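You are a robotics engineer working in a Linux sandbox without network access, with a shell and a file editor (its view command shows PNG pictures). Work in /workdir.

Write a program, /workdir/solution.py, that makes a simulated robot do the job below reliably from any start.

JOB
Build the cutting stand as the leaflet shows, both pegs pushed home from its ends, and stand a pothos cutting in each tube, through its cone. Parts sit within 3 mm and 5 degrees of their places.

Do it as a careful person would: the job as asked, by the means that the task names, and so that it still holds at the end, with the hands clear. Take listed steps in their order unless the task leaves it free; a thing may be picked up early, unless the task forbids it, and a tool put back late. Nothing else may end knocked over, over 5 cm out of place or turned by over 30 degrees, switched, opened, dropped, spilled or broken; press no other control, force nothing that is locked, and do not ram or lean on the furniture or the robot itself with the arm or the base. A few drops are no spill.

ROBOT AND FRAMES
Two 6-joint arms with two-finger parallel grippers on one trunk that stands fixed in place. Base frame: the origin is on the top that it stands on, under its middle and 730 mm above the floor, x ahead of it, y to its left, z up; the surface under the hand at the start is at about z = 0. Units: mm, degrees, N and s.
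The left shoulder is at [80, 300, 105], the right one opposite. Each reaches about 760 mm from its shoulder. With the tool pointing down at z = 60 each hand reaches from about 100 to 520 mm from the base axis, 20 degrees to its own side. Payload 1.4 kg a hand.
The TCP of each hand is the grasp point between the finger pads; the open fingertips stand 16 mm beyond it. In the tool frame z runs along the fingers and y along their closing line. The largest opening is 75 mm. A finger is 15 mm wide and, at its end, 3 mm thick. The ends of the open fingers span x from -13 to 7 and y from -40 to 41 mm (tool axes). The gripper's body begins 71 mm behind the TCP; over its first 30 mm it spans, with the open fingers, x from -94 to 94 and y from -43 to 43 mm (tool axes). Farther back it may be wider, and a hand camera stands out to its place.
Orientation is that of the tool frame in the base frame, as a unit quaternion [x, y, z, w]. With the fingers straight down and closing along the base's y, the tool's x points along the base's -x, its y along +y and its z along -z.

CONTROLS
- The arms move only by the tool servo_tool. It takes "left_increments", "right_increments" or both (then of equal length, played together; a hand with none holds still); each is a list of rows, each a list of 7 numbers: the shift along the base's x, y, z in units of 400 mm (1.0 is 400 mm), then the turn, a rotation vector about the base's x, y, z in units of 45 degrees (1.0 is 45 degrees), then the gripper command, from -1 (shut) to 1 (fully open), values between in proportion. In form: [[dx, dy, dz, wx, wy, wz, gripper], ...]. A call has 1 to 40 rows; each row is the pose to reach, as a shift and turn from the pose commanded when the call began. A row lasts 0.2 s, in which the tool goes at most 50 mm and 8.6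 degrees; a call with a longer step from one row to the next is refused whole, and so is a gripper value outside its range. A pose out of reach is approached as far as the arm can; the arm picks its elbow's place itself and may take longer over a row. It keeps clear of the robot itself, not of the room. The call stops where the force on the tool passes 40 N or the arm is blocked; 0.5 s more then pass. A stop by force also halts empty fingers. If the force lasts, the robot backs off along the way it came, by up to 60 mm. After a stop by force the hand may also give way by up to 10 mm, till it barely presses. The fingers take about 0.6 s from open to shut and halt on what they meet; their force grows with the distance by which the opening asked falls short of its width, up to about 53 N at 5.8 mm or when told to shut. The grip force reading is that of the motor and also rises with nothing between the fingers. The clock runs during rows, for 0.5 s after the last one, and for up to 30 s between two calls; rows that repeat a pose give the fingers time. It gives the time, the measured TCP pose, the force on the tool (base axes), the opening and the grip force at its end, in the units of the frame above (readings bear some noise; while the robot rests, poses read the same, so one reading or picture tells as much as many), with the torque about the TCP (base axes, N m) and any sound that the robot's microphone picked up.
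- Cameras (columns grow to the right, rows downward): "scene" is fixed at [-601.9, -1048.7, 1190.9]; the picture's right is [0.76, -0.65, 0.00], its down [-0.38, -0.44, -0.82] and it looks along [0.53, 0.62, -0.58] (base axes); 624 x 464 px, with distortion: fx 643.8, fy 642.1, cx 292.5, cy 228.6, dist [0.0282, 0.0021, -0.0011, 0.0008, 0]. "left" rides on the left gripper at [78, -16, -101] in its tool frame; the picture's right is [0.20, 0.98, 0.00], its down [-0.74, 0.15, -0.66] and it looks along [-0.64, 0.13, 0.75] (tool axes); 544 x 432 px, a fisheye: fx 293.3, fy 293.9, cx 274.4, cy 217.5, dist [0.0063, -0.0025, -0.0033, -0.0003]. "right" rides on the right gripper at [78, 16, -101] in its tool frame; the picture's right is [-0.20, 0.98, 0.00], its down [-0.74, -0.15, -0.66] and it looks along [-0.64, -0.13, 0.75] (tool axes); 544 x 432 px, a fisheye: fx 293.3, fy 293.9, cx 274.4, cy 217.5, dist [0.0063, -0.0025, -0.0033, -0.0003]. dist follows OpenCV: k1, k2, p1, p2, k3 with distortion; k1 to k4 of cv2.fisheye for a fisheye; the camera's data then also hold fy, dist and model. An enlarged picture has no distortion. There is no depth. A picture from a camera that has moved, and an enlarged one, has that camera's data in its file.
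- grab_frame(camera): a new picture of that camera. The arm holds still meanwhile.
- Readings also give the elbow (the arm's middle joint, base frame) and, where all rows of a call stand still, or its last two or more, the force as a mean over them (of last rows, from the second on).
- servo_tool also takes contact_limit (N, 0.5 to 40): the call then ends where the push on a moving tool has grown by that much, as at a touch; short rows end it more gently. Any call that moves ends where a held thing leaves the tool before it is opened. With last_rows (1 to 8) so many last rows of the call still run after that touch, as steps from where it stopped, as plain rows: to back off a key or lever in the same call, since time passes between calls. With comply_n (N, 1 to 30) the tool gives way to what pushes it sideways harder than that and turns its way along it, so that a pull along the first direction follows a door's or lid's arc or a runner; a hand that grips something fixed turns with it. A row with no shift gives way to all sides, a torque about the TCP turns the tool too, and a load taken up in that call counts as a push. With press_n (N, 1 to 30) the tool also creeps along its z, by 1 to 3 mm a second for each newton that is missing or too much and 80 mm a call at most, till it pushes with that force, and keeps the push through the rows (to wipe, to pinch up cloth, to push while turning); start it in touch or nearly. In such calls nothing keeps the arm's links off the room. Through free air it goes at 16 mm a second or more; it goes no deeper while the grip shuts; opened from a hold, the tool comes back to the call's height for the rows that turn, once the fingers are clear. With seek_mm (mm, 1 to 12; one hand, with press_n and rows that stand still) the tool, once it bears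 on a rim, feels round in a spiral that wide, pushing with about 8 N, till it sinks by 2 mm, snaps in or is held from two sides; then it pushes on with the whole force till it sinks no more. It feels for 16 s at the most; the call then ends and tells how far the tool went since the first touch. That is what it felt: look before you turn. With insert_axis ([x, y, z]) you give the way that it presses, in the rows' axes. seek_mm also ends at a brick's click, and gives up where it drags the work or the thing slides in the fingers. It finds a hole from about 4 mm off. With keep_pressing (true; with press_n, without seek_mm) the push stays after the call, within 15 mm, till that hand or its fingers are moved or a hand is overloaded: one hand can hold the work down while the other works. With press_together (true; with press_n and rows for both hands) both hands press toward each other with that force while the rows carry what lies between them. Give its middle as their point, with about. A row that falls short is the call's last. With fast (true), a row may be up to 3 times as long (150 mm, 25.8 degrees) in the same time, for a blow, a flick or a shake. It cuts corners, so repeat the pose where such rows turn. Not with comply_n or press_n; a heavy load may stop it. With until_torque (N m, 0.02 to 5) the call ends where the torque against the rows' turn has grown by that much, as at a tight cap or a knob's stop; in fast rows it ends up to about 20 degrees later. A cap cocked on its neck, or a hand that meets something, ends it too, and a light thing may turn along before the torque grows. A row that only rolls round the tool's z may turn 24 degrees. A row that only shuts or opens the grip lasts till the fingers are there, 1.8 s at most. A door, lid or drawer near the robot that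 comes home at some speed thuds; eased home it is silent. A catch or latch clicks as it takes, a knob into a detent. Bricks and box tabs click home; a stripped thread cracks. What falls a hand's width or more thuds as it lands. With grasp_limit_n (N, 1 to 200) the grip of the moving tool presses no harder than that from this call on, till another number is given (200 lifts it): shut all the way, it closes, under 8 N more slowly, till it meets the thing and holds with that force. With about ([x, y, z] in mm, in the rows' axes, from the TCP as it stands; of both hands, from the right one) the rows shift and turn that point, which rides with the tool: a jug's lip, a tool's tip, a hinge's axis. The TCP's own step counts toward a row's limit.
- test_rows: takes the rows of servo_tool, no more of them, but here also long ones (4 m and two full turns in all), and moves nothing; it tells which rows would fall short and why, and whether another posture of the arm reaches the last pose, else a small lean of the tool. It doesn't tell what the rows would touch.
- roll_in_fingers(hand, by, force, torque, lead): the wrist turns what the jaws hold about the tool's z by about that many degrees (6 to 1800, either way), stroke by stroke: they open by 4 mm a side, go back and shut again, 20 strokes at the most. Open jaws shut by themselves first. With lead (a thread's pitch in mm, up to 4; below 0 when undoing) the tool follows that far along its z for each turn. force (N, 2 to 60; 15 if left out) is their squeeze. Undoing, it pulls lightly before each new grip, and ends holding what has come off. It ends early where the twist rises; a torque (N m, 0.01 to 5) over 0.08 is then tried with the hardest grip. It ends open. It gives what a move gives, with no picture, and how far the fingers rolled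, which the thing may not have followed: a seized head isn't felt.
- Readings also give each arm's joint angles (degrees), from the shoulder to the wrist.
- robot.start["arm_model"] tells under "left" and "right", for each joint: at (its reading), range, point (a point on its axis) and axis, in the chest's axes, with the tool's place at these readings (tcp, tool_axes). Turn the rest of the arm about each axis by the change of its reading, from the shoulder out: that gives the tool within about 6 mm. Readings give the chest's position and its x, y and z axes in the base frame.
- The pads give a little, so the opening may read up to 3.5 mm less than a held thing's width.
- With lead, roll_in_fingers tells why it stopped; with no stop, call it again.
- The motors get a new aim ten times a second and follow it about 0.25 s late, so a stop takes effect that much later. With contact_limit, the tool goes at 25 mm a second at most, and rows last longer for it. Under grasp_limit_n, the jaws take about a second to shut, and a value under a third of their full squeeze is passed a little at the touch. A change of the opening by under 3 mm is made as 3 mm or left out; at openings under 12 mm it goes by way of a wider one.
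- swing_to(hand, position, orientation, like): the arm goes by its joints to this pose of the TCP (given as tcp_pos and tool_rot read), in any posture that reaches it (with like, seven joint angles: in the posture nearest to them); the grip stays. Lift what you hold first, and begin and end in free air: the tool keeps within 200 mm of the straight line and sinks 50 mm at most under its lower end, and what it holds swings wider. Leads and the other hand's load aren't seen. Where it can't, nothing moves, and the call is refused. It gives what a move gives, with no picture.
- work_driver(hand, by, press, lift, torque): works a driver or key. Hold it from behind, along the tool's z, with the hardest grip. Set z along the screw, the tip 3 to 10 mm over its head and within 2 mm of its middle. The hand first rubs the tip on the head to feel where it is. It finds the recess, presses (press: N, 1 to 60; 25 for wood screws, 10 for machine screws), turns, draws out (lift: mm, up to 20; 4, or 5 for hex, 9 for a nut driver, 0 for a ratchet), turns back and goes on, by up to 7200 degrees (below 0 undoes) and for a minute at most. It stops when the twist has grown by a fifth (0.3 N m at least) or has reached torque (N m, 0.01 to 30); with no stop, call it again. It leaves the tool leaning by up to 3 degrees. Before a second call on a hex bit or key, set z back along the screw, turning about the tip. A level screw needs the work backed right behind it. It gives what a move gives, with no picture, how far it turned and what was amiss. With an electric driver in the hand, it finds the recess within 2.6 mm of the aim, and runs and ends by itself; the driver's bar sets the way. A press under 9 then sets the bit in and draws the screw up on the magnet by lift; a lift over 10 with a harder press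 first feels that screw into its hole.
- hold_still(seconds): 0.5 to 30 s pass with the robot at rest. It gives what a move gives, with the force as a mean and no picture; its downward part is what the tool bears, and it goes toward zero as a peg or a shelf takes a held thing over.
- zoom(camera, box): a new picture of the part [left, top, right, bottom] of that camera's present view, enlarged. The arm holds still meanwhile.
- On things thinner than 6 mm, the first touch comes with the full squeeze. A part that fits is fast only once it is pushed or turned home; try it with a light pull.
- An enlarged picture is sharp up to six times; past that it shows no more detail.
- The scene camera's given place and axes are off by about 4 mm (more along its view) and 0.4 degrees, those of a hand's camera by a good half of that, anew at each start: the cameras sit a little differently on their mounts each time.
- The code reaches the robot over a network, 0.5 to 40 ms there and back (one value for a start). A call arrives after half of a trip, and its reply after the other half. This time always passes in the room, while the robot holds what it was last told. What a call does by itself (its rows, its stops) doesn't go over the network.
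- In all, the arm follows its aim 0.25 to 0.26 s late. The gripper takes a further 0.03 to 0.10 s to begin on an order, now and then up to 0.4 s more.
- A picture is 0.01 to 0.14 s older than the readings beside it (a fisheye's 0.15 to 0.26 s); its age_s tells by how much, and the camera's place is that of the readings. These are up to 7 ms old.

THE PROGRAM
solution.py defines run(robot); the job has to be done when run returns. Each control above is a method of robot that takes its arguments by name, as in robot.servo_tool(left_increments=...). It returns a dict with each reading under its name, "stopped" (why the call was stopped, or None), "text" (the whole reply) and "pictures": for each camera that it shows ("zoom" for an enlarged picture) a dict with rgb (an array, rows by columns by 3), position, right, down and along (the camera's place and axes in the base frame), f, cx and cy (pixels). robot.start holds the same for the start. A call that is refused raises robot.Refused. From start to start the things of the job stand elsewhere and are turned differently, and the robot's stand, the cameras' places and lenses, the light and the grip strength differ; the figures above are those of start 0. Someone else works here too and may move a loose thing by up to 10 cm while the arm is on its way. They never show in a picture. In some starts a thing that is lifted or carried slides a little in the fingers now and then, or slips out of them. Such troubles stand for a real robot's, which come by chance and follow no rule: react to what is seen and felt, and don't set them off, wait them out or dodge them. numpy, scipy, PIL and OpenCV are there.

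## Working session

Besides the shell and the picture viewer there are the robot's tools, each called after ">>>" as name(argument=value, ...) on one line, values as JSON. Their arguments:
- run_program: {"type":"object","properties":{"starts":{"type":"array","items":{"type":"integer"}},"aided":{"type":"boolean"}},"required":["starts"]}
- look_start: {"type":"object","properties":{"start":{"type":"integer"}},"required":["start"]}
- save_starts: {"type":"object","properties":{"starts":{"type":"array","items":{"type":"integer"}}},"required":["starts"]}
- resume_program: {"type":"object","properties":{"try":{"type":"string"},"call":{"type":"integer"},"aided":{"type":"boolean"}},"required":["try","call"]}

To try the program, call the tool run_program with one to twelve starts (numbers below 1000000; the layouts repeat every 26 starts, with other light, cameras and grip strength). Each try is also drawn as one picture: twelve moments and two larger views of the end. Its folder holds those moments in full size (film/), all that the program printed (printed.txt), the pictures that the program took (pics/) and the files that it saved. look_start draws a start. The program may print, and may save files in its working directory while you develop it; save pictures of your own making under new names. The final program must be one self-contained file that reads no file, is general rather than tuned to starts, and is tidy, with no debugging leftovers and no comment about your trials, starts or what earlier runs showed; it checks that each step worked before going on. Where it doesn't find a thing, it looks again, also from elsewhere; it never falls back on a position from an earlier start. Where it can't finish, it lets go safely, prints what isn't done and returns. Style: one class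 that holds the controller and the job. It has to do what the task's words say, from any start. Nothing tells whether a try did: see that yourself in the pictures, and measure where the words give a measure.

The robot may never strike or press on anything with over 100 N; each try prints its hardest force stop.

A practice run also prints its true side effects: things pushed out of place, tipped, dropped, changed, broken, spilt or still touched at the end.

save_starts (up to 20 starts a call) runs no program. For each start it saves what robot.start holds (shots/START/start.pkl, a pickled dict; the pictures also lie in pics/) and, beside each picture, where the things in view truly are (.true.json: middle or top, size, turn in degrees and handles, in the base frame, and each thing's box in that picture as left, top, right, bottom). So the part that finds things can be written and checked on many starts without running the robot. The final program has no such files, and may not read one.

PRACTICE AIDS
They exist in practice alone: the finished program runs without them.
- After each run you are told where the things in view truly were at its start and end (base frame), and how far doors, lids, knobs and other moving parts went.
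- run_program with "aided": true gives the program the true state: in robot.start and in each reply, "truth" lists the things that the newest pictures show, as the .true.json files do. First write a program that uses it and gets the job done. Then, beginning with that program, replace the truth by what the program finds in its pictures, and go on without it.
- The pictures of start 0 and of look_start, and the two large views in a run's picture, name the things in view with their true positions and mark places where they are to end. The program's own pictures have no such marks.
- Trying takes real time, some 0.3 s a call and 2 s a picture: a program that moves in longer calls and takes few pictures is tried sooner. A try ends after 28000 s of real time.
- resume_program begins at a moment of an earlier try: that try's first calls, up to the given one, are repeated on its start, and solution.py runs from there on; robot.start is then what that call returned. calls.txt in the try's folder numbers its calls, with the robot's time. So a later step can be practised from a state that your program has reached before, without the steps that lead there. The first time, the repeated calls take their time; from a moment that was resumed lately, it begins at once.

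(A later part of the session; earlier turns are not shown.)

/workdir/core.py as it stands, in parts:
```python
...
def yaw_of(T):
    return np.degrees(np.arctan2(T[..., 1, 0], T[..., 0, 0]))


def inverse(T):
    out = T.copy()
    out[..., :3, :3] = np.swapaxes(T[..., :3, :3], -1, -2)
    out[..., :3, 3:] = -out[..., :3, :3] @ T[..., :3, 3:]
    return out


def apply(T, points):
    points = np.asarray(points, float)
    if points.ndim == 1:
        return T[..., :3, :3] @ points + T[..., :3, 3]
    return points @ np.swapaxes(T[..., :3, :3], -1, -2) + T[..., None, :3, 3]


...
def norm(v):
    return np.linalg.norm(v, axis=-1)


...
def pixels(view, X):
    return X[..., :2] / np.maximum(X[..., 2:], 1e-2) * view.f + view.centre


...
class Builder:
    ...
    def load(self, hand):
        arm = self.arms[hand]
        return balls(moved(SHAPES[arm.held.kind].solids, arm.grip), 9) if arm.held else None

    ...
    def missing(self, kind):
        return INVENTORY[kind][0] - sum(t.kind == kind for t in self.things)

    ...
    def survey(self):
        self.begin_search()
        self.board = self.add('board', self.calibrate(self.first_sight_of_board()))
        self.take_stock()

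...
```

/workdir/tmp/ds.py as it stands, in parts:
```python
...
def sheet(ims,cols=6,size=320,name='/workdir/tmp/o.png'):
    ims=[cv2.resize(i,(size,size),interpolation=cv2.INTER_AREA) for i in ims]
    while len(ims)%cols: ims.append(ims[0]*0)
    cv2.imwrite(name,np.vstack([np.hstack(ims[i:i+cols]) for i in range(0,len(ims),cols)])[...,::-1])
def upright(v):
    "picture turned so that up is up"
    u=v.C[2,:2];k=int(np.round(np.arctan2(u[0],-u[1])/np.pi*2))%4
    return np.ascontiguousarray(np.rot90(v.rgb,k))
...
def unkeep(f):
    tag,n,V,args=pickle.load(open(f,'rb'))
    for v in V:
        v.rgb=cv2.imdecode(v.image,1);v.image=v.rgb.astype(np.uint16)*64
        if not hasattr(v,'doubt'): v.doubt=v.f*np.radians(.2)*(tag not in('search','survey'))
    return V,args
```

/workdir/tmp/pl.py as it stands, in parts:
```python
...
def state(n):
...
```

```bash
cd /workdir; ls tmp/*.py | tr '\n' ' '; ls shots | tr '\n' ' '; cat tmp/pl.py; cat tmp/why.py
```

```text
tmp/c1.py tmp/cal1.py tmp/cal1b.py tmp/cal2.py tmp/cone.py tmp/cone2.py tmp/cone3.py tmp/cone4.py tmp/core_v1.py tmp/core_v2.py tmp/core_v3.py tmp/core_v4.py tmp/core_v5.py tmp/ct.py tmp/d1.py tmp/d2.py tmp/d3.py tmp/d4.py tmp/ds.py tmp/e1.py tmp/e2.py tmp/e3.py tmp/ed.py tmp/fd.py tmp/fr.py tmp/g.py tmp/gr.py tmp/head.py tmp/kin0.py tmp/mkst.py tmp/mkst2.py tmp/ov.py tmp/patch.py tmp/pl.py tmp/s1.py tmp/seats.py tmp/show.py tmp/summ.py tmp/t.py tmp/t1.py tmp/t2.py tmp/t3.py tmp/t4.py tmp/tail.py tmp/why.py tmp/why2.py 0 1 10 11 12 13 14 15 16 17 18 19 2 20 21 22 23 24 25 3 4 5 6 7 8 9 import time,os
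os.environ['OMP_NUM_THREADS']='1'
from ds import *
np.set_printoptions(precision=1)
def state(n):
    F=[f'/workdir/tmp/st/{n}.pkl'] if '_' not in str(n) else glob.glob(f'/workdir/state/{n}*')
    b=Builder.__new__(Builder);b.__dict__.update(pickle.load(open(F[0],'rb'))[1]);b.measured=lambda t:True;b.searching=False
    for t in b.things:
        t.moves=getattr(t,'moves',0);t.lost=getattr(t,'lost',False)
        if t.kind=='cutting': t.T=shift(z=max(2.7-apply(t.T,CUTTING_OUTLINE[:2])[:,2].min(),0))@t.T
    if not hasattr(b,'tabletop'): b.tabletop=np.vstack([grid((60,),(-330,330)),corners(b.solids(b.things))[:,:2]])
    for a in b.arms.values(): a.bearing=np.zeros(6)
    return b
def desc(b,m):
    if m is None: return 'NONE'
    G=m.grip;f=[i for i,p in enumerate(GRIPS[m.thing.kind]) if p is m.part][0]
    return f"{m.thing.kind[:3]}{m.thing.serial}({m.thing.T[0,3]:.0f},{m.thing.T[1,3]:.0f}) {m.hand[0]}{f} c{m.cost:.0f} L{np.degrees(np.arccos(-G[2,2])):.0f}"+('' if m.seat is not None else '>({:.0f},{:.0f})'.format(*m.leave.stations[0][:2,3]))
def draw_map(b,name='/workdir/tmp/o.png',k=1):
    im=np.full((800*k,1600*k,3),255,np.uint8)
    def px(P): return np.c_[(800-P[:,1])*k,(760-P[:,0])*k].astype(np.int32)
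    for a in b.arms.values(): cv2.circle(im,tuple(px(a.foot[None,:3,3])[0].tolist()),50*k,(0,0,0),1)
    for t in b.things:
        for s in b.solids([t]): cv2.polylines(im,[cv2.convexHull(px(corners([s])))],True,(0,140,0) if t.kind=='cutting' else (0,0,200),1)
        cv2.putText(im,f'{t.kind[:2]}{t.serial}',tuple(px(t.T[None,:3,3])[0].tolist()),0,.5*k,(200,0,0))
    if name: cv2.imwrite(name,im)
    return im
def simulate(n,verbose=False,b=None):
    b=b or state(n);t0=time.time();out=[];worst=0
    for kind,seats in STEPS.items():
        for it in range(len(seats)+8):
            free=b.free_seats(kind)
            if not free or not b.loose(kind): break
            t1=time.time();m=b.next_move(kind,free);worst=max(worst,time.time()-t1)
            if not m: pickle.dump((0,{k:v for k,v in b.__dict__.items() if k!='measured'}),open(f'/workdir/tmp/st/{n}s.pkl','wb'));return out+[f'STUCK {kind} '+str([(t.serial,t.T[:3,3].round().tolist()) for t in b.loose(kind)])],b
            if verbose or m.seat is None or m.cost>FAIR_COST: out.append(desc(b,m))
            t=m.thing
            if m.seat is None:
                t.T=shift(*b.rng.normal(size=2)*2,-2.3*(t.kind=='cutting'))@m.leave.stations[0]@m.turn;t.host=None;t.moves+=1
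            else:
                t.T=b.board.T@m.seat@m.turn;t.seat=m.seat;t.host=b.board
                if kind=='cutting': t.T=t.T@shift(z=92)@turn('x',-7)@shift(z=-92)
        else: return out+['LOOP '+kind],b
    return out+[f'ok {time.time()-t0:.0f}s worst {worst:.0f}s'],b
if __name__=='__main__':
    for n in sys.argv[1:]:
        if n!='-v': print(n,' | '.join(simulate(n,'-v' in sys.argv)[0]),flush=True)
from pl import *
from collections import Counter
def why(b,t,part,T=None,turns=None,hands=SIDE,rise=(0,)):
    T=t.T if T is None else T;turns=part.symmetry if turns is None else turns
    g,k=grid(np.arange(len(part.grips)),np.arange(len(turns))).T
    for h in hands:
      for r in rise:
        P=shift(z=r)@T@turns[k]@part.grips[g];a=b.solve(h,P);s=b.slack(h,a)
        f=hand_balls(h,part.opening);low=apply(P,f[:,:3])[...,2].min(1)
        i=np.flatnonzero((s>1.5)&(low>-.3))
        if not len(i): print('  ',h,r,'no reach; best slack',s[low>-.3].max().round(1) if (low>-.3).any() else None, a[np.argmax(np.where(low>-.3,s,-999))].round(),'reachable but low',low[s>1.5].max().round(1) if (s>1.5).any() else None);continue
        groups=[(f'{o.kind}{o.serial}',b.solids([o])) for o in b.things if o is not t]+[('room',b.room),('arm',moved(b.arm_solids(OTHER[h],a=parked(OTHER[h])),np.eye(4),8))]
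        i=i[::len(i)//300+1]
        G=np.array([b.clearance(h,a[i],S,part.opening,floor=-50,far=20) for _,S in groups]);fl=b.clearance(h,a[i],[],part.opening,far=20);sf=b.clearance(h,a[i],[],part.opening,floor=-50,far=20)
        G=np.vstack([sf,G,fl+2]);names=['self']+[n for n,_ in groups]+['floor']
        o=np.argsort(-G.min(0))[:3]
        print('  ',h,r,len(i),'reach; ok',(G.min(0)>3).sum(),[(names[G[:,j].argmin()],round(G[:,j].min(),1),'lean',round(np.degrees(np.arccos(-part.grips[g[i[j]]][2,2]))),'at',part.grips[g[i[j]]][:3,3].round().tolist()) for j in o])
def case(n,serial,strip=(),rise=(0,)):
    b=state(n);t=[t for t in b.things if t.serial==serial][0]
    b.things=[o for o in b.things if o is t or o.kind not in strip]
    print(n,t.kind,serial,t.T[:3,3].round(),'z',t.T[:3,2].round(2),'yaw',yaw_of(t.T).round(),'lying_on',[o.serial for o in b.lying_on(t)])
    for p in GRIPS[t.kind]: why(b,t,p,turns=turn('z', [(np.degrees(np.arctan2(t.T[2, 1], t.T[2, 0])) + 7.5) % 15 - 7.5]) if t.kind=='cutting' else None,rise=rise,hands=[nearer_hand(t.T[None,:3,3])] if t.T[0,3]>250 and abs(t.T[1,3])>150 else SIDE)
    return b,t
if __name__=='__main__':
    S=('tube','cone','peg','rail','upright','plate')
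    for n,s in ((2,21),(2,23),(4,21),(8,21),(20,21),(20,22),(22,20),(22,21),(22,23),(23,21),(24,21),(24,22),(6,15)): case(n,s,S)
    for n,s in ((3,10),(13,14),(16,11),(15,7),(18,10),(0,15)): case(n,s)
```

```bash
cd /workdir; cat dev.py; echo ------; cat dev_b.py; echo -----; cat mk.sh; cat tmp/ds.py; ls runs | tr '\n' ' '
```

```text
import sys, pickle, time, glob, re, traceback
np.set_printoptions(precision=1, suppress=True, linewidth=200)
LOG = open('log.txt', 'w', buffering=1); T0 = time.time()
START = int(re.search(r'start(\d+)', os.getcwd()).group(1)) if 'start' in os.getcwd() else -1
def log(*a): print(f'[{R.n} {time.time()-T0:.0f}s]', *a, file=LOG)
class Spy:
    def __init__(s, r): s.r, s.n, s.start, s.Refused, s.t = r, 0, r.start, r.Refused, r.start['time_s']
    def __getattr__(s, k):
        def f(**kw):
            try: rep = getattr(s.r, k)(**kw)
            except s.Refused as x: log('REFUSED', k, x, kw); raise
            s.n += 1; s.t = rep.get('time_s', s.t)
            if rep.get('stopped') or 'press_n' in kw or 'sound' in rep: log('REPLY', k, 'tcp', rep.get('left_tcp_pos'), rep.get('right_tcp_pos'), {a: v for a, v in kw.items() if 'incr' not in a}, rep.get('stopped'), [l for l in rep['text'].split('\n') if not re.match(r'(left|right|chest|time_s)', l)])
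            return rep
        return f
def checkpoint(b, tag):
    b.take_reply(b.robot.hold_still(seconds=0.5))
    pickle.dump((R.n, {k: v for k, v in b.__dict__.items() if k not in ('robot', 'scan')}), open(f'/workdir/state/{START}_{R.t:.1f}.pkl', 'wb'))
    log('CHECKPOINT', tag, 'call', R.n, f'{START}_{R.t:.1f}')
def fmt(T): return f'({T[0,3]:.1f},{T[1,3]:.1f},{T[2,3]:.1f} yaw {yaw_of(T):.1f} tilt {np.degrees(np.arccos(min(1,T[2,2]))):.1f})'
PIC = [0]
def save(view, items, tag):
    im = np.ascontiguousarray((view.image // 64).astype(np.uint8))
    for form, T, bl in items:
        if form is SHAPES['cutting']: cv2.polylines(im, [pixels(view, apply(inverse(view.C) @ T, CUTTING_OUTLINE)).astype(np.int32)], False, (255, 0, 0), 1); continue
        for p in visible_edges(view, form, T, bl, 7)[1]: cv2.circle(im, (int(p[0]*16+.5), int(p[1]*16+.5)), 12, (255, 0, 0), -1, cv2.LINE_AA, 4)
    u = view.C[2, :2]; im = np.ascontiguousarray(np.rot90(im, int(np.round(np.arctan2(u[0], -u[1]) / np.pi * 2)) % 4))
    PIC[0] += 1; cv2.putText(im, f'{PIC[0]} c{R.n} {tag}', (4, 20), 0, .7, (255, 255, 0), 2)
    cv2.imwrite(f'v{PIC[0]:03d}_{tag.split()[0]}.jpg', im[..., ::-1])
def keep(tag, views, *args):
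    V = [Record(**{**v.__dict__, 'image': cv2.imencode('.jpg', (v.image // 64).astype(np.uint8), [1, 97])[1]}) for v in views]
    pickle.dump((tag, R.n, V, args), open(f'k{PIC[0]:03d}.pkl', 'wb'))
_bf = best_fit
def best_fit(views, form, T, poses, scores, spread, blockers=()):
    r = _bf(views, form, T, poses, scores, spread, blockers)
    caller = sys._getframe(1).f_code.co_name
    if caller in ('locate', 'locate_along'):
        name = next((k for k, v in SHAPES.items() if v is form), 'stand')
        if 0 < len(views) < 5:
            for v in views: save(v, [(form, r.T, blockers)], f'{name} {r.share:.2f}')
            keep(caller, views, form if name == 'stand' else name, T, spread, blockers, r.T)
        log(caller, name, len(views), f'pic {PIC[0]} share {r.share:.2f} n {r.count}', 'moved', untwist(inverse(T) @ r.T), fmt(r.T))
    return r
_held = locate_held
def locate_held(view, form, tool, grip, doubt, spread, blockers):
    r = _held(view, form, tool, grip, doubt, spread, blockers); save(view, [(form, tool @ r.T, blockers)], f'held {r.share:.2f}')
    keep('held', [view], next(k for k, v in SHAPES.items() if v is form), tool, grip, doubt, blockers, r.T)
    log('held', f'pic {PIC[0]} share {r.share:.2f} n {r.count}', 'slid', untwist(r.T @ inverse(grip)))
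    return r
def wrap(name, show):
    f = getattr(Builder, name)
    def g(self, *a, **k):
        r = f(self, *a, **k); m = show(self, r, *a, **k)
        if m is not None: log(name, m)
        return r
    setattr(Builder, name, g)
wrap('settle', lambda b, r, h, T, tolerance=.7, points=((0, 0, 0),), **k: f'{r} {(apply(b.tool(h), points) - apply(T, points)).ravel()} rot {untwist(b.tool(h) @ inverse(T))[3:]}')
LAST = [None]
def once(m):
    if m != LAST[0]: LAST[0] = m; return m
wrap('left_to_go', lambda b, r, m: once(f'{r:.1f} {untwist(inverse(b.board.T @ m.seat) @ m.thing.T @ inverse(m.turn))} F {b.reply[m.hand + "_contact_force"]} w {b.arms[m.hand].opening}'))
for name in ('set_down', 'mount'): wrap(name, lambda b, r, m: f'=== {m.thing.kind}{m.thing.serial} ' + st(b, m.thing))
def st(b, t): return f"{'SEATED' if t.seat is not None else 'LOST' if t.lost else 'loose'} host {t.host and t.host.kind} {fmt(t.T)}"
for name in ('find_lost', 'squeeze_home'): wrap(name, lambda b, r, t, *a: f'=== {t.kind}{t.serial} ' + st(b, t))
wrap('offset', lambda b, r, t, s: f'{t.kind}{t.serial} gap {r[0]:.1f} aside {r[1]:.1f}' if sys._getframe(2).f_code.co_name == 'host_of' and r[1] < 40 else None)
class Abort(BaseException): pass
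TROUBLES = []; MAXTROUBLE = 6; MAXTIME = 4500
_adv = Builder.advance
def advance(self, kind):
    if self.board: checkpoint(self, kind)
    if time.time() - T0 > MAXTIME: print('abort: time'); raise Abort
    try: return _adv(self, kind)
    except (RuntimeError, R.Refused) as x:
        log('=== TROUBLE', x, [f.name for f in traceback.extract_tb(x.__traceback__)][2:]); TROUBLES.append(str(x))
        if len(TROUBLES) >= MAXTROUBLE or TROUBLES.count(str(x)) >= 3: print('abort:', TROUBLES); raise Abort
        raise
    except Exception: log(traceback.format_exc()); print('crash', traceback.format_exc().splitlines()[-1]); raise Abort
Builder.advance = advance
_take = Builder.take
def take(self, m): log(f'=== take {m.thing.kind}{m.thing.serial} ' + desc(self, m)); return _take(self, m)
Builder.take = take
_fc = fit_cutting
def fit_cutting(views, maps, T, pivot, spread, rng, lying=False):
    r = _fc(views, maps, T, pivot, spread, rng, lying)
    if len(views) < 8:
        for v in views[-1:] if len(views) > 4 else views: save(v, [(SHAPES['cutting'], r[0], [])], f'cutting {r[1]:.2f}')
        keep('cutting', views, T, pivot, spread, r)
        log('fit_cutting', len(views), f'pic {PIC[0]} score {r[1]:.2f}', untwist(inverse(pivot) @ r[0] @ inverse(T) @ pivot), fmt(r[0]))
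    return r
wrap('set_fingers', lambda b, r, h, o, **k: f'{h} {o} -> {b.arms[h].opening} force {b.reply[h + "_finger_force"]}')
wrap('go', lambda b, r, h, a: None if r else f'FAILED {h} {a}')
def desc(b, m):
    G = m.grip; T = m.thing.T @ G; f = [i for i, p in enumerate(GRIPS[m.thing.kind]) if p is m.part]
    return f"{fmt(m.thing.T)} {m.hand}{f} cost {m.cost:.1f} {'seat %.0f' % m.seat[0,3] if m.seat is not None else 'RELAY ' + fmt(m.leave.stations[0])} tcp {G[:3,3].round()} lean {np.degrees(np.arccos(-G[2,2])):.0f} a {b.solve(m.hand,T).round()}"
def chart(b, views):
    c = overhead(views, 8, TABLE, [])
    im = np.clip(np.exp(c[..., :1] + c[..., 1:2] * np.array([.5, 0, -.5]) + c[..., 2:3] * np.array([-.3, .7, -.3])) * 1.6, 0, 255).astype(np.uint8)
    for t in b.things:
        for s in moved(SHAPES[t.kind].solids, t.T):
            cv2.polylines(im, [cv2.convexHull(((corners([s])[:, :2] - TABLE[0]) / CELL)[:, ::-1].astype(np.int32))], True, (255, 0, 0), 1)
    cv2.imwrite('map.png', im[::-1, ::-1, ::-1])
def begin(robot):
    global R
    R = Spy(robot)
    if robot.start['time_s'] < 1: return Builder(R)
    else:
        b = Builder.__new__(Builder); b.robot = R
        f = min(glob.glob(f'/workdir/state/{START}_*.pkl'), key=lambda f: abs(float(f[:-4].split('_')[-1]) - R.t))
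        R.n, d = pickle.load(open(f, 'rb')); b.__dict__.update(d); log('resumed', f, R.t)
    return b
_stock = Builder.take_stock
def take_stock(b):
    V = []; sc = b.scan
    def scan(*a): v = sc(*a); V.extend(v); log('scan', len(v), [k for k in INVENTORY if b.missing(k)]); return v
    b.scan = scan
    try: _stock(b)
    finally: del b.scan
    chart(b, V); keep('survey', V); os.rename(f'k{PIC[0]:03d}.pkl', 'survey.pkl')
    for t in b.things: log(t.serial, t.kind, fmt(t.T))
    log('=== missing', [k for k in INVENTORY if b.missing(k)], 'cpu', time.process_time())
Builder.take_stock = take_stock
_search = Builder.search
def search(b, thing, views, region):
    PIC[0] += 1; keep('search', views, thing.serial, region); log('search', f'k{PIC[0]:03d}', len(views), region); return _search(b, thing, views, region)
Builder.search = search
_gs = green_share
def green_share(views, maps, T):
    r = _gs(views, maps, T); log('green_share', f'{r:.2f} marks', int(green_marks(views, maps, T[None])[1][0] @ CUTTING_MARKS[:, 3].clip(0))); return r
_wa = warmth
def warmth(views, form, T, blockers):
    r = _wa(views, form, T, blockers); log('warmth', f'{r:.2f}'); return r
------
def run(robot):
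    b = begin(robot)
    try:
        b.work()
        log('=== END', [k for k in STEPS if b.free_seats(k)], 'sim', R.t, 'cpu', time.process_time())
    except Abort: pass
-----
#!/bin/bash
cd /workdir; { echo "import os; os.environ['OMP_NUM_THREADS']=os.environ['OPENBLAS_NUM_THREADS']='1'"; cat core.py "$@"; } > solution.py; python3 -m py_compile solution.py
import sys,pickle,cv2,numpy as np,glob
sys.path.insert(0,'/workdir')
from core import *
np.set_printoptions(precision=2,suppress=True,linewidth=170)
def load(n,run=None):
    f=sorted(glob.glob(f'/workdir/runs/{run or "*"}_start{n}/data.pkl'))[-1]
    d=pickle.load(open(f,'rb'));V=[]
    for t,v in d['views']:
        rgb=cv2.imdecode(v['rgb'],1)
        w=make_view(dict(rgb=rgb,f=v['f'],cx=v['centre'][0],cy=v['centre'][1]),v['C'],v['blockers']);w.tag=t;w.rgb=rgb;V.append(w)
    d['views']=V
    t=[t for t in d['truth'] if 'board' in t['name']][0]
    d['fix']=d['board']@inverse(flat(*t['centre'][:2],t['yaw']))
    for t in d['truth']: t['T']=d['fix']@flat(*t['centre'][:2],t['yaw'])
    return d
def sheet(ims,cols=6,size=320,name='/workdir/tmp/o.png'):
    ims=[cv2.resize(i,(size,size),interpolation=cv2.INTER_AREA) for i in ims]
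    while len(ims)%cols: ims.append(ims[0]*0)
    cv2.imwrite(name,np.vstack([np.hstack(ims[i:i+cols]) for i in range(0,len(ims),cols)])[...,::-1])
def upright(v):
    "picture turned so that up is up"
    u=v.C[2,:2];k=int(np.round(np.arctan2(u[0],-u[1])/np.pi*2))%4
    return np.ascontiguousarray(np.rot90(v.rgb,k))
def draw(v,form,T,blockers=(),col=(255,0,0),im=None,gap=5):
    im=v.rgb.copy() if im is None else im
    for p in visible_edges(v,form,T,blockers,gap)[1]: cv2.circle(im,(int(p[0]*16+.5),int(p[1]*16+.5)),10,col,-1,cv2.LINE_AA,4)
    return im
def rect(v,T,ur,vr,s=6,g=10):
    "plane z=0 of T; u right, v up"
    u=np.arange(ur[0],ur[1],1/s);w=np.arange(vr[1],vr[0],-1/s)
    P=np.stack(list(np.meshgrid(u,w))+[np.zeros((len(w),len(u)))],-1)
    im=sample(v.rgb,pixels(v,apply(inverse(v.C)@T,P))).copy()
    im=(255*(im/255.)**0.7).astype(np.uint8)
    if g:
        o=im.copy()
        for x in np.arange(np.ceil(ur[0]/g)*g,ur[1],g):
            o[:,int((x-ur[0])*s+.5)]=(0,255,255);cv2.putText(im,str(int(x)),(int((x-ur[0])*s)+2,12),0,.4,(255,255,0))
        for y in np.arange(np.floor(vr[1]/g)*g,vr[0],-g):
            o[min(int((vr[1]-y)*s+.5),len(o)-1)]=(0,255,255);cv2.putText(im,str(int(y)),(2,int((vr[1]-y)*s)-2),0,.4,(255,255,0))
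        im=cv2.addWeighted(im,.7,o,.3,0)
    return im
def cuboid(c,s,trim=1.5):
    c,h=np.array(c,float),np.array(s)/2;out=[]
    for k in range(3):
        for p in grid(*[(0,) if j==k else(-1,1) for j in range(3)]):
            e=np.eye(3)[k];out.append(line(c+(p-e)*h,c+(p+e)*h,trim))
    return np.vstack(out)
from scipy.spatial import cKDTree
def pfit(V,Ts,fn,p,ps,cam=(1.5,1.5,1.5,.3,.3,.3),reaches=(10,8,6,4,4,3,3,2,2),blockers=()):
    p0=p=np.array(p,float);ps=np.array(ps,float);n=len(p);Ts=list(Ts);T0=list(Ts)
    for reach in reaches:
        f=fn(p);fs=[fn(p+1e-4*e) for e in np.eye(n)];A=[];B=[];W=[]
        for k,(v,T) in enumerate(zip(V,Ts)):
            pts,uv,nr,J=visible_edges(v,f,T,blockers,3)
            if not len(pts): continue
            eye=apply(inverse(T),v.C[:3,3]);o=outline(f,eye)[:,:3];i=cKDTree(o).query(pts)[1]
            D=[]
            for g in fs:
                o2=outline(g,eye)[:,:3];j=cKDTree(o2).query(pts)[1];dd=(o2[j]-pts)/1e-4;dd[norm(dd)>10]=0;D.append((dd*J[:,:3]).sum(1))
            off,cl=nearest_edges(v,uv,nr,reach);M=np.zeros((len(pts),n+6*len(V)));M[:,:n]=np.array(D).T;M[:,n+6*k:n+6*k+6]=J
            A.append(M);B.append(off);W.append(cl)
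        A,B,W=np.vstack(A),np.hstack(B),np.hstack(W);pr=1/np.r_[ps,np.tile(cam,len(V))]**2*4;x=np.zeros(len(pr))
        st=np.r_[p-p0,np.hstack([untwist(inverse(a)@b) for a,b in zip(T0,Ts)])]
        for sc in(.6,.36,.24):
            w=W/(1+((B-A@x)/max(sc*reach,.6))**2)**2;H=A.T@(A*w[:,None])+np.diag(pr);x=np.linalg.solve(H,A.T@(w*B)-pr*st)
        p=p+x[:n];Ts=[T@twist(x[n+6*k:n+6*k+6]) for k,T in enumerate(Ts)]
    print('p',p,'\nsd',np.sqrt(np.diag(np.linalg.inv(H))[:n])*2,'share',((abs(B-A@x)<1)&(W>0)).mean())
    return p,Ts
def unkeep(f):
    tag,n,V,args=pickle.load(open(f,'rb'))
    for v in V:
        v.rgb=cv2.imdecode(v.image,1);v.image=v.rgb.astype(np.uint16)*64
        if not hasattr(v,'doubt'): v.doubt=v.f*np.radians(.2)*(tag not in('search','survey'))
    return V,args
002_start1 004_start5 005_start9 006_start15 007_start13 007_start23 007_start9 008_start0 008_start3 009_start0 009_start13 009_start16 009_start3 009_start5 009_start6 009_start9 010_start13 010_start9 011_start13 011_start3 011_start9 012_start3 012_start9 013_start0 013_start13 013_start16 013_start23 013_start3 013_start9 014_start9 015_start9 016_start0 016_start13 016_start16 016_start9 017_start0 017_start9 018_start9 019_start9 020_start9 021_start9 022_start1 022_start13 022_start2 022_start4 022_start7 022_start9 023_start1 023_start10 023_start13 023_start2 023_start4 023_start7 023_start8 023_start9 024_start26 024_start29 024_start31 024_start32 024_start37 024_start38 024_start40 024_start41 024_start42 025_start43 025_start44 025_start45 025_start46 025_start47 025_start48 025_start49 025_start50 025_start51 026_start53 026_start55 026_start56 026_start59 026_start60 026_start61 027_start78 027_start81 027_start82 027_start83 027_start85 027_start86 027_start87 027_start90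 027_start92 028_start104 028_start105 028_start107 028_start108 028_start109 028_start111 028_start112 028_start113 028_start115 029_start104 029_start108 029_start111 029_start112 029_start113 029_start130 029_start131 029_start134 029_start138 030_start111 031_start111 
```

```bash
cd /workdir; python3 - <<'E'
import json
d=json.load(open('shots/11/pics/000_scene.true.json'));print(type(d), list(d)[:5] if isinstance(d,dict) else '')
k=list(d)[0]; 
import pprint
for n in range(26):
    d=json.load(open(f'shots/{n}/pics/000_scene.true.json'))
    L=d['things'] if 'things' in d else d
    if n==11: pprint.pprint(L if not isinstance(L,list) else L[:2],width=200)
    try:
        print(n,[(t['name'][:14],[round(x) for x in t['centre']],[round(x) for x in t['size']]) for t in L if 'cutting' in t['name'] or 'block' in t['name']])
    except Exception as e: print(e); break
E
```

```text
<class 'dict'> ['time_s', 'things']
0 [('pothos cutting', [373, 608, 15], [46, 60, 229]), ('pothos cutting', [525, 642, 15], [46, 60, 229]), ('pothos cutting', [176, 461, 15], [46, 60, 229])]
1 [('pothos cutting', [351, 471, 15], [46, 60, 229]), ('pothos cutting', [692, 506, 15], [46, 60, 229]), ('pothos cutting', [445, 484, 15], [46, 60, 229])]
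2 [('pothos cutting', [600, 338, 27], [46, 60, 229]), ('pothos cutting', [624, 342, 20], [46, 60, 229]), ('pothos cutting', [240, 328, 15], [46, 60, 229])]
3 [('pothos cutting', [192, 123, 20], [46, 60, 229]), ('pothos cutting', [417, 91, 15], [46, 60, 229]), ('pothos cutting', [284, -65, 20], [46, 60, 229])]
4 [('pothos cutting', [354, 290, 15], [46, 60, 229]), ('pothos cutting', [403, 133, 2], [46, 60, 229]), ('pothos cutting', [211, 275, 15], [46, 60, 229])]
5 [('pothos cutting', [576, 475, 15], [46, 60, 229]), ('pothos cutting', [430, 446, 15], [46, 60, 229]), ('pothos cutting', [394, 181, 14], [46, 60, 229])]
6 [('pothos cutting', [155, 688, 15], [46, 60, 229]), ('pothos cutting', [145, 566, 15], [46, 60, 229]), ('pothos cutting', [316, 663, 15], [46, 60, 229])]
7 [('pothos cutting', [297, 398, 2], [46, 60, 229]), ('pothos cutting', [411, 350, 14], [46, 60, 229]), ('pothos cutting', [529, 590, 15], [46, 60, 229])]
8 [('pothos cutting', [207, 555, 15], [46, 60, 229]), ('pothos cutting', [231, 352, 2], [46, 60, 229]), ('pothos cutting', [343, 242, 14], [46, 60, 229])]
9 [('pothos cutting', [637, 229, 4], [46, 60, 229]), ('pothos cutting', [625, 362, 15], [46, 60, 229]), ('pothos cutting', [324, 290, 15], [46, 60, 229])]
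10 [('pothos cutting', [650, 245, 15], [46, 60, 229]), ('pothos cutting', [634, 317, 15], [46, 60, 229]), ('pothos cutting', [221, 176, 15], [46, 60, 229])]
[{'box': [194, 193, 333, 305], 'centre': [389.0, -33.0, 12.0], 'foot_top_z': [0.0, 24.0], 'name': 'walnut base board', 'size': [400.0, 96.0, 24.0], 'tilt': 0, 'yaw': -90.0},
 {'box': [159, 217, 256, 327], 'centre': [255.0, -2.0, 8.0], 'foot_top_z': [0.0, 15.0], 'name': 'walnut rail', 'size': [400.0, 54.0, 15.0], 'tilt': 0, 'yaw': -96.0}]
11 [('pothos cutting', [599, 449, 15], [46, 60, 229]), ('pothos cutting', [629, 295, 15], [46, 60, 229]), ('pothos cutting', [531, 564, 15], [46, 60, 229])]
12 [('pothos cutting', [325, 297, 15], [46, 60, 229]), ('pothos cutting', [575, 390, 15], [46, 60, 229]), ('pothos cutting', [607, 168, 15], [46, 60, 229])]
13 [('pothos cutting', [412, 569, 20], [46, 60, 229]), ('pothos cutting', [108, 489, 50], [46, 60, 229]), ('pothos cutting', [482, 336, 7], [46, 60, 229])]
14 [('pothos cutting', [199, 437, 15], [46, 60, 229]), ('pothos cutting', [385, 556, 15], [46, 60, 229]), ('pothos cutting', [560, 306, 14], [46, 60, 229])]
15 [('pothos cutting', [594, 438, 15], [46, 60, 229]), ('pothos cutting', [602, 263, 16], [46, 60, 229]), ('pothos cutting', [421, 303, 7], [46, 60, 229])]
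16 [('pothos cutting', [305, 156, 2], [46, 60, 229]), ('pothos cutting', [407, 292, 15], [46, 60, 229]), ('pothos cutting', [593, 133, 50], [46, 60, 229])]
17 [('pothos cutting', [449, 345, 15], [46, 60, 229]), ('pothos cutting', [394, 471, 15], [46, 60, 229]), ('pothos cutting', [582, 465, 15], [46, 60, 229])]
18 [('pothos cutting', [529, 181, 15], [46, 60, 229]), ('pothos cutting', [343, 141, 15], [46, 60, 229]), ('pothos cutting', [371, 21, 20], [46, 60, 229])]
19 [('pothos cutting', [390, 320, 2], [46, 60, 229]), ('pothos cutting', [389, 587, 15], [46, 60, 229]), ('pothos cutting', [304, 367, 2], [46, 60, 229])]
20 [('pothos cutting', [334, 330, 20], [46, 60, 229]), ('pothos cutting', [649, 275, 15], [46, 60, 229]), ('pothos cutting', [305, 50, 20], [46, 60, 229])]
21 [('pothos cutting', [458, 526, 15], [46, 60, 229]), ('pothos cutting', [316, 406, 19], [46, 60, 229]), ('pothos cutting', [250, 444, 20], [46, 60, 229])]
22 [('pothos cutting', [459, 432, 20], [46, 60, 229]), ('pothos cutting', [401, 151, 20], [46, 60, 229]), ('pothos cutting', [548, 265, 15], [46, 60, 229])]
23 [('pothos cutting', [409, 381, 15], [46, 60, 229]), ('pothos cutting', [334, 544, 15], [46, 60, 229]), ('pothos cutting', [296, 223, 21], [46, 60, 229])]
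24 [('pothos cutting', [152, 468, 15], [46, 60, 229]), ('pothos cutting', [435, 432, 20], [46, 60, 229]), ('pothos cutting', [303, 657, 15], [46, 60, 229])]
25 [('pothos cutting', [452, 547, 20], [46, 60, 229]), ('pothos cutting', [342, 300, 15], [46, 60, 229]), ('pothos cutting', [319, 460, 15], [46, 60, 229])]
```

```bash
cd /workdir; grep -E "^\[[0-9]+ [0-9]+s\] ([0-9]+ |scan|=== )" runs/028_start115/log.txt | cut -c1-170 | head -80; cd tmp; cat > t.py <<'E'
from ds import *
V,_=unkeep('/workdir/runs/028_start115/survey.pkl')
P=np.array([[451,335,46],[451,335,200.]])
sc=[]
for v in V:
    X=apply(inverse(v.C),P);uv=pixels(v,X)
    ok=(X[:,2]>0).all() and (uv>0).all() and (uv<v.size).all()
    sc.append(norm(X[0]) if ok else 9e9)
o=np.argsort(sc)[:6];print(len(V),np.array(sc)[o])
sheet([upright(V[i]) for i in o],3,520)
E
python3 t.py
```

```text
[181 260s] scan 30 ['leaflet', 'block', 'carton', 'rail', 'rack', 'cone', 'peg', 'tube', 'cutting', 'upright', 'plate']
[181 443s] === TROUBLE no hand can look at that place ['survey', 'take_stock', 'take_stock', 'admit', 'close_views']
[182 457s] === take upright8 (485.3,-361.7,7.1 yaw -86.3 tilt 0.1) right[0] cost 3.0 seat 172 tcp [ 0.  0. 66.] lean 50 a [-12.   7. 122.   3. -12. -10.]
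[213 522s] === take upright7 (481.5,-301.8,7.2 yaw -86.3 tilt 0.1) right[0] cost 3.3 seat -172 tcp [ 0.  0. 66.] lean 50 a [ -1.   4. 125.   1.  -4.  -3.]
[243 593s] === take rail5 (241.7,-6.5,-0.1 yaw -97.5 tilt 0.0) right[0] cost 4.7 seat 0 tcp [ 5. -0. 19.] lean 24 a [ 56.   9. 120.  29. -11. -25.]
[311 786s] === take peg15 (272.8,-341.3,0.1 yaw -103.6 tilt 0.0) right[0] cost 4.7 seat 174 tcp [-14.   0.  21.] lean 0 a [-19.  -6. 135.  52.  -0.  85.]
[362 908s] === take peg14 (305.4,442.0,0.5 yaw 154.2 tilt 0.0) left[0] cost 5.4 seat -174 tcp [-15.   0.  21.] lean 7 a [ 18.  20. 107.  58.  -5.  44.]
[410 1021s] === take plate9 (490.1,-436.5,12.0 yaw -86.3 tilt 0.1) right[0] cost 5.3 seat 0 tcp [-0. -8. 31.] lean 52 a [-24.  14. 122.  -4. -22. -18.]
[444 1107s] === take tube17 (287.6,244.1,-0.1 yaw -0.0 tilt 0.1) right[0] cost 4.5 seat 108 tcp [ -2.  -3. 101.] lean 50 a [69. 37. 71. 21.  6.  6.]
[477 1170s] === take tube18 (215.8,266.4,0.2 yaw -0.0 tilt 0.1) right[0] cost 4.4 seat 36 tcp [ -1.  -4. 101.] lean 50 a [74. 37. 73. 20. -1.  0.]
[510 1236s] === take tube16 (353.0,281.6,0.1 yaw 0.0 tilt 0.1) left[0] cost 3.5 seat -36 tcp [ -2.   0. 102.] lean 30 a [ -5. -13. 124.  40.  -2.  -4.]
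[541 1306s] === take tube19 (193.6,322.5,0.2 yaw -0.0 tilt 0.0) left[0] cost 4.7 seat -108 tcp [ -1.  -1. 103.] lean 20 a [  6. -40. 135.  67.  -8. -23.]
[571 1367s] === take cone12 (373.5,-535.2,0.5 yaw -0.0 tilt 0.0) right[0] cost 2.3 seat 108 tcp [ 0.  0. 26.] lean 30 a [-38.  14. 115.  22.  -4.  -7.]
[603 1437s] === take cone11 (660.7,-474.9,0.1 yaw 0.0 tilt 0.0) right[1] cost 6.4 seat 36 tcp [-9.  5. 34.] lean 50 a [-13.  49.  68.  15.  13.  11.]
[635 1515s] === take cone13 (300.2,-413.1,0.1 yaw 0.0 tilt 0.0) right[0] cost 2.5 seat -36 tcp [ 0.  0. 26.] lean 30 a [-24. -14. 142.  22.   3.   5.]
[663 1581s] === take cone10 (70.2,-124.9,-0.0 yaw 0.0 tilt 0.0) left[0] cost 2.5 seat -108 tcp [ 0.  0. 26.] lean 30 a [-86.  21. 105.  26.  10.  16.]
[712 1690s] === take cutting21 (678.6,178.7,2.7 yaw 163.3 tilt 85.1) left[0] cost 6.1 seat 108 tcp [ -7.   9. 142.] lean 90 a [  2.  38.  95.   5. -13. -96.]
[783 1893s] === take cutting20 (678.3,352.6,2.7 yaw -173.0 tilt 85.3) left[0] cost 9.1 seat 36 tcp [ -5.  13. 142.] lean 90 a [ 17.  35. 114. -27. -14. -93.]
[902 2458s] === TROUBLE the left arm was stopped: stopped in row 15 (left hand): the force on the tool passed its limit at 43 N (the readings are from after the stop); th
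[916 2474s] === take cutting22 (641.2,587.9,2.7 yaw -123.0 tilt 84.8) left[0] cost 5.0 seat -108 tcp [ -9.   4. 147.] lean 60 a [29. 40. 77. 35. -1. 31.]
[1064 2728s] scan 30 ['cutting']
[1064 2732s] === TROUBLE no hand can look at that place ['take_stock', 'take_stock', 'admit', 'close_views']
[1159 2846s] scan 30 ['cutting']
[1192 2899s] scan 10 ['cutting']
[1225 2950s] scan 10 ['cutting']
[1235 2981s] 1 board (374.2,-39.5,-0.3 yaw -91.9 tilt 0.1)
[1235 2981s] 2 leaflet (496.5,-27.8,-0.3 yaw -93.3 tilt 0.4)
[1235 2981s] 3 block (451.5,335.3,0.2 yaw -86.3 tilt 0.1)
[1235 2981s] 4 carton (683.2,-592.9,-0.0 yaw -104.2 tilt 0.1)
[1235 2981s] 5 rail (374.2,-39.6,85.7 yaw -91.9 tilt 0.1)
[1235 2981s] 6 rack (486.3,-376.6,0.1 yaw -86.3 tilt 0.1)
[1235 2981s] 7 upright (379.8,132.4,8.9 yaw -91.9 tilt 0.1)
[1235 2981s] 8 upright (368.5,-211.4,8.6 yaw -91.9 tilt 0.1)
[1235 2981s] 9 plate (339.2,-38.3,13.7 yaw -91.9 tilt 0.1)
[1235 2981s] 10 cone (377.8,68.4,110.8 yaw -91.9 tilt 0.1)
[1235 2981s] 11 cone (373.0,-75.6,110.7 yaw -91.9 tilt 0.1)
[1235 2981s] 12 cone (370.7,-147.5,110.6 yaw -91.9 tilt 0.1)
[1235 2981s] 13 cone (375.4,-3.6,110.7 yaw -91.9 tilt 0.1)
[1235 2981s] 14 peg (379.9,134.8,100.9 yaw -91.9 tilt 0.1)
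[1235 2981s] 15 peg (368.5,-214.0,100.6 yaw 88.1 tilt 0.1)
[1235 2981s] 16 tube (375.3,-3.5,17.7 yaw -91.9 tilt 0.1)
[1235 2981s] 17 tube (370.6,-147.4,17.6 yaw -91.9 tilt 0.1)
[1235 2981s] 18 tube (373.0,-75.5,17.7 yaw -91.9 tilt 0.1)
[1235 2981s] 19 tube (377.7,68.4,17.8 yaw -91.9 tilt 0.1)
[1235 2981s] 20 cutting (370.5,-77.1,18.7 yaw -13.1 tilt 3.9)
[1235 2981s] 21 cutting (374.9,-147.8,17.1 yaw 32.2 tilt 3.1)
[1235 2981s] 22 cutting (377.6,67.0,17.3 yaw -70.9 tilt 2.7)
[1235 2981s] === missing ['cutting'] cpu 187.897511231
[1328 3080s] scan 30 ['cutting']
[1328 3084s] === TROUBLE no hand can look at that place ['take_stock', 'take_stock', 'admit', 'close_views']
50 [313.16 415.09 443.28 569.2  604.58 617.25]
```

View /workdir/tmp/o.png

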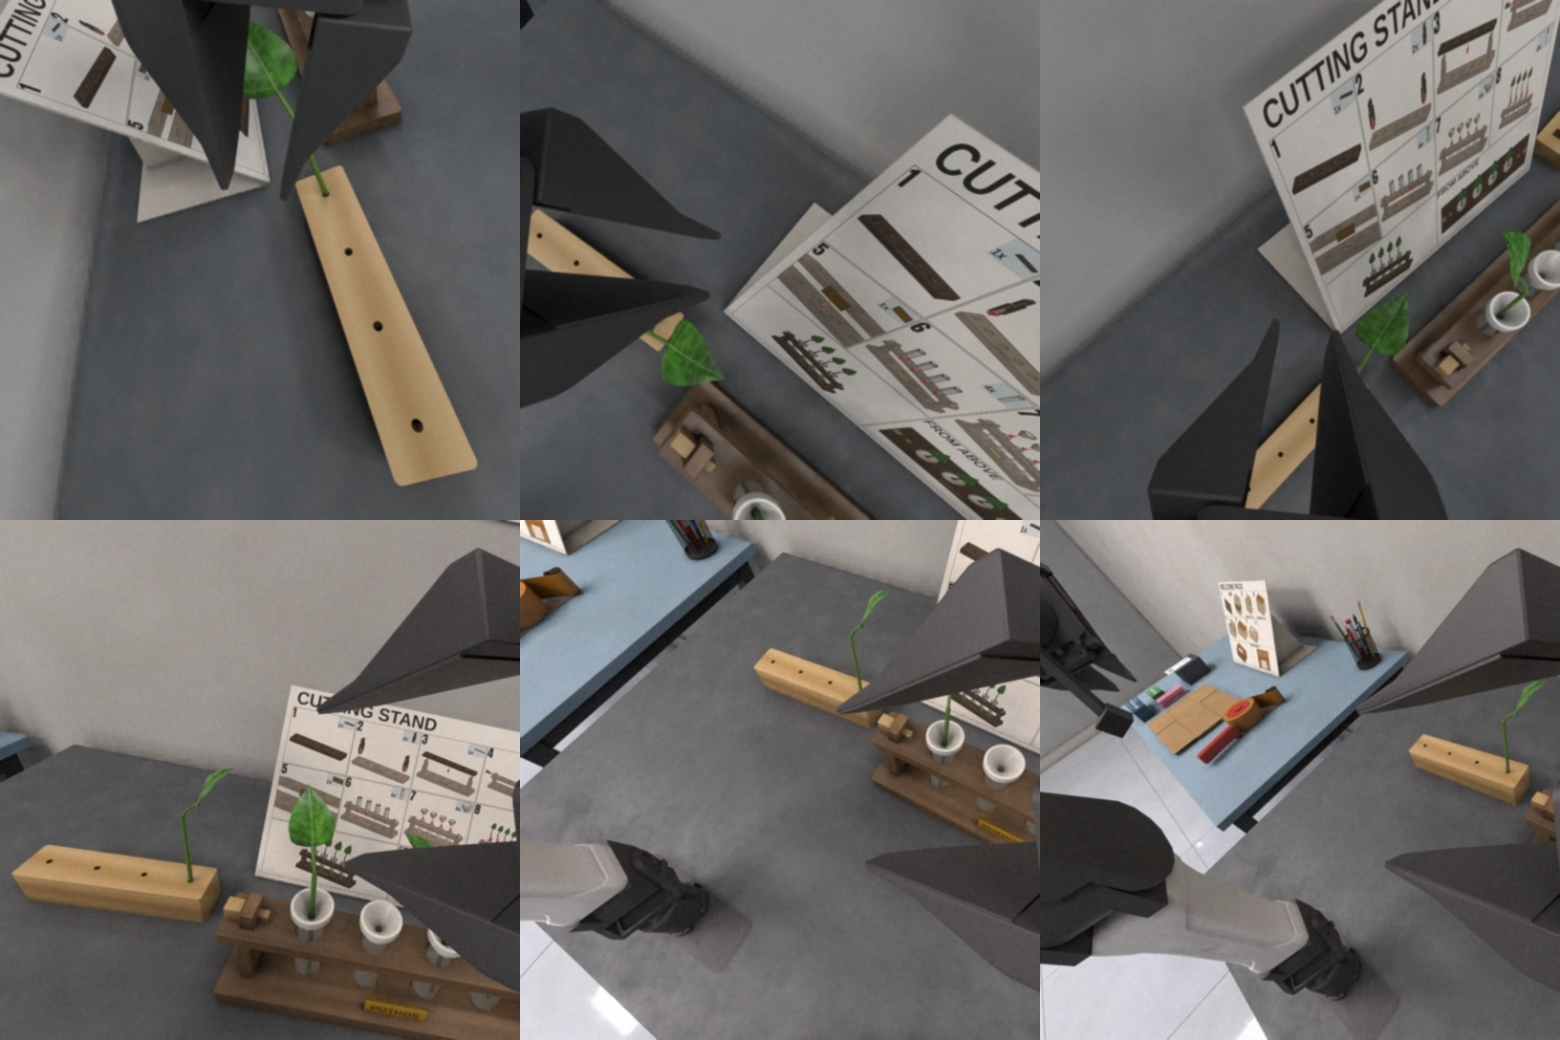

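```bash
cd /workdir/tmp; cat > t.py <<'E'
from pl import *
for n in range(26):
    try: b=state(n)
    except Exception as e: print(n,'none');continue
    bl=[t for t in b.things if t.kind=='block']
    print(n,[k for k in INVENTORY if b.missing(k)],[(t.T[:2,3].round().tolist(),round(yaw_of(t.T))) for t in bl],[(t.T[:3,3].round().tolist(),round(t.T[2,2],2)) for t in b.things if t.kind=='cutting' and t.T[2,2]>.3])
ims=[cv2.imread(f'/workdir/shots/{n}/pics/000_scene.png') for n in (11,17,19,21,25,10)]
cv2.imwrite('o.png',np.vstack([np.hstack(ims[:3]),np.hstack(ims[3:])]))
E
python3 t.py
```

```text
0 [] [([443.0, 444.0], -89)] []
1 [] [([488.0, 489.0], -90)] []
2 [] [([494.0, 279.0], -91)] []
3 [] [([502.0, 100.0], -90)] []
4 [] [([509.0, 250.0], -87)] []
5 [] [([494.0, 310.0], -90)] []
6 [] [([502.0, 583.0], -90)] []
7 [] [([497.0, 388.0], -90)] []
8 [] [([434.0, 350.0], -88)] []
9 [] [([503.0, 288.0], -90)] []
10 [] [([502.0, 185.0], -90)] []
11 [] [([451.0, 334.0], -87)] [([456.0, 243.0, 4.0], np.float64(1.0))]
12 [] [([507.0, 165.0], -92)] []
13 [] [([455.0, 337.0], -90)] []
14 [] [([512.0, 377.0], -91)] []
15 [] [([514.0, 278.0], -91)] []
16 [] [([451.0, 76.0], -74)] []
17 [] [([485.0, 300.0], -88)] [([489.0, 209.0, 5.0], np.float64(1.0))]
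18 [] [([497.0, 73.0], -91)] []
19 ['cutting'] [([491.0, 340.0], -89)] []
20 [] [([502.0, 175.0], -92)] []
21 none
22 [] [([451.0, 148.0], -88)] []
23 [] [([442.0, 287.0], -90)] []
24 [] [([478.0, 469.0], -90)] []
25 ['tube'] [([466.0, 358.0], -89)] []
```

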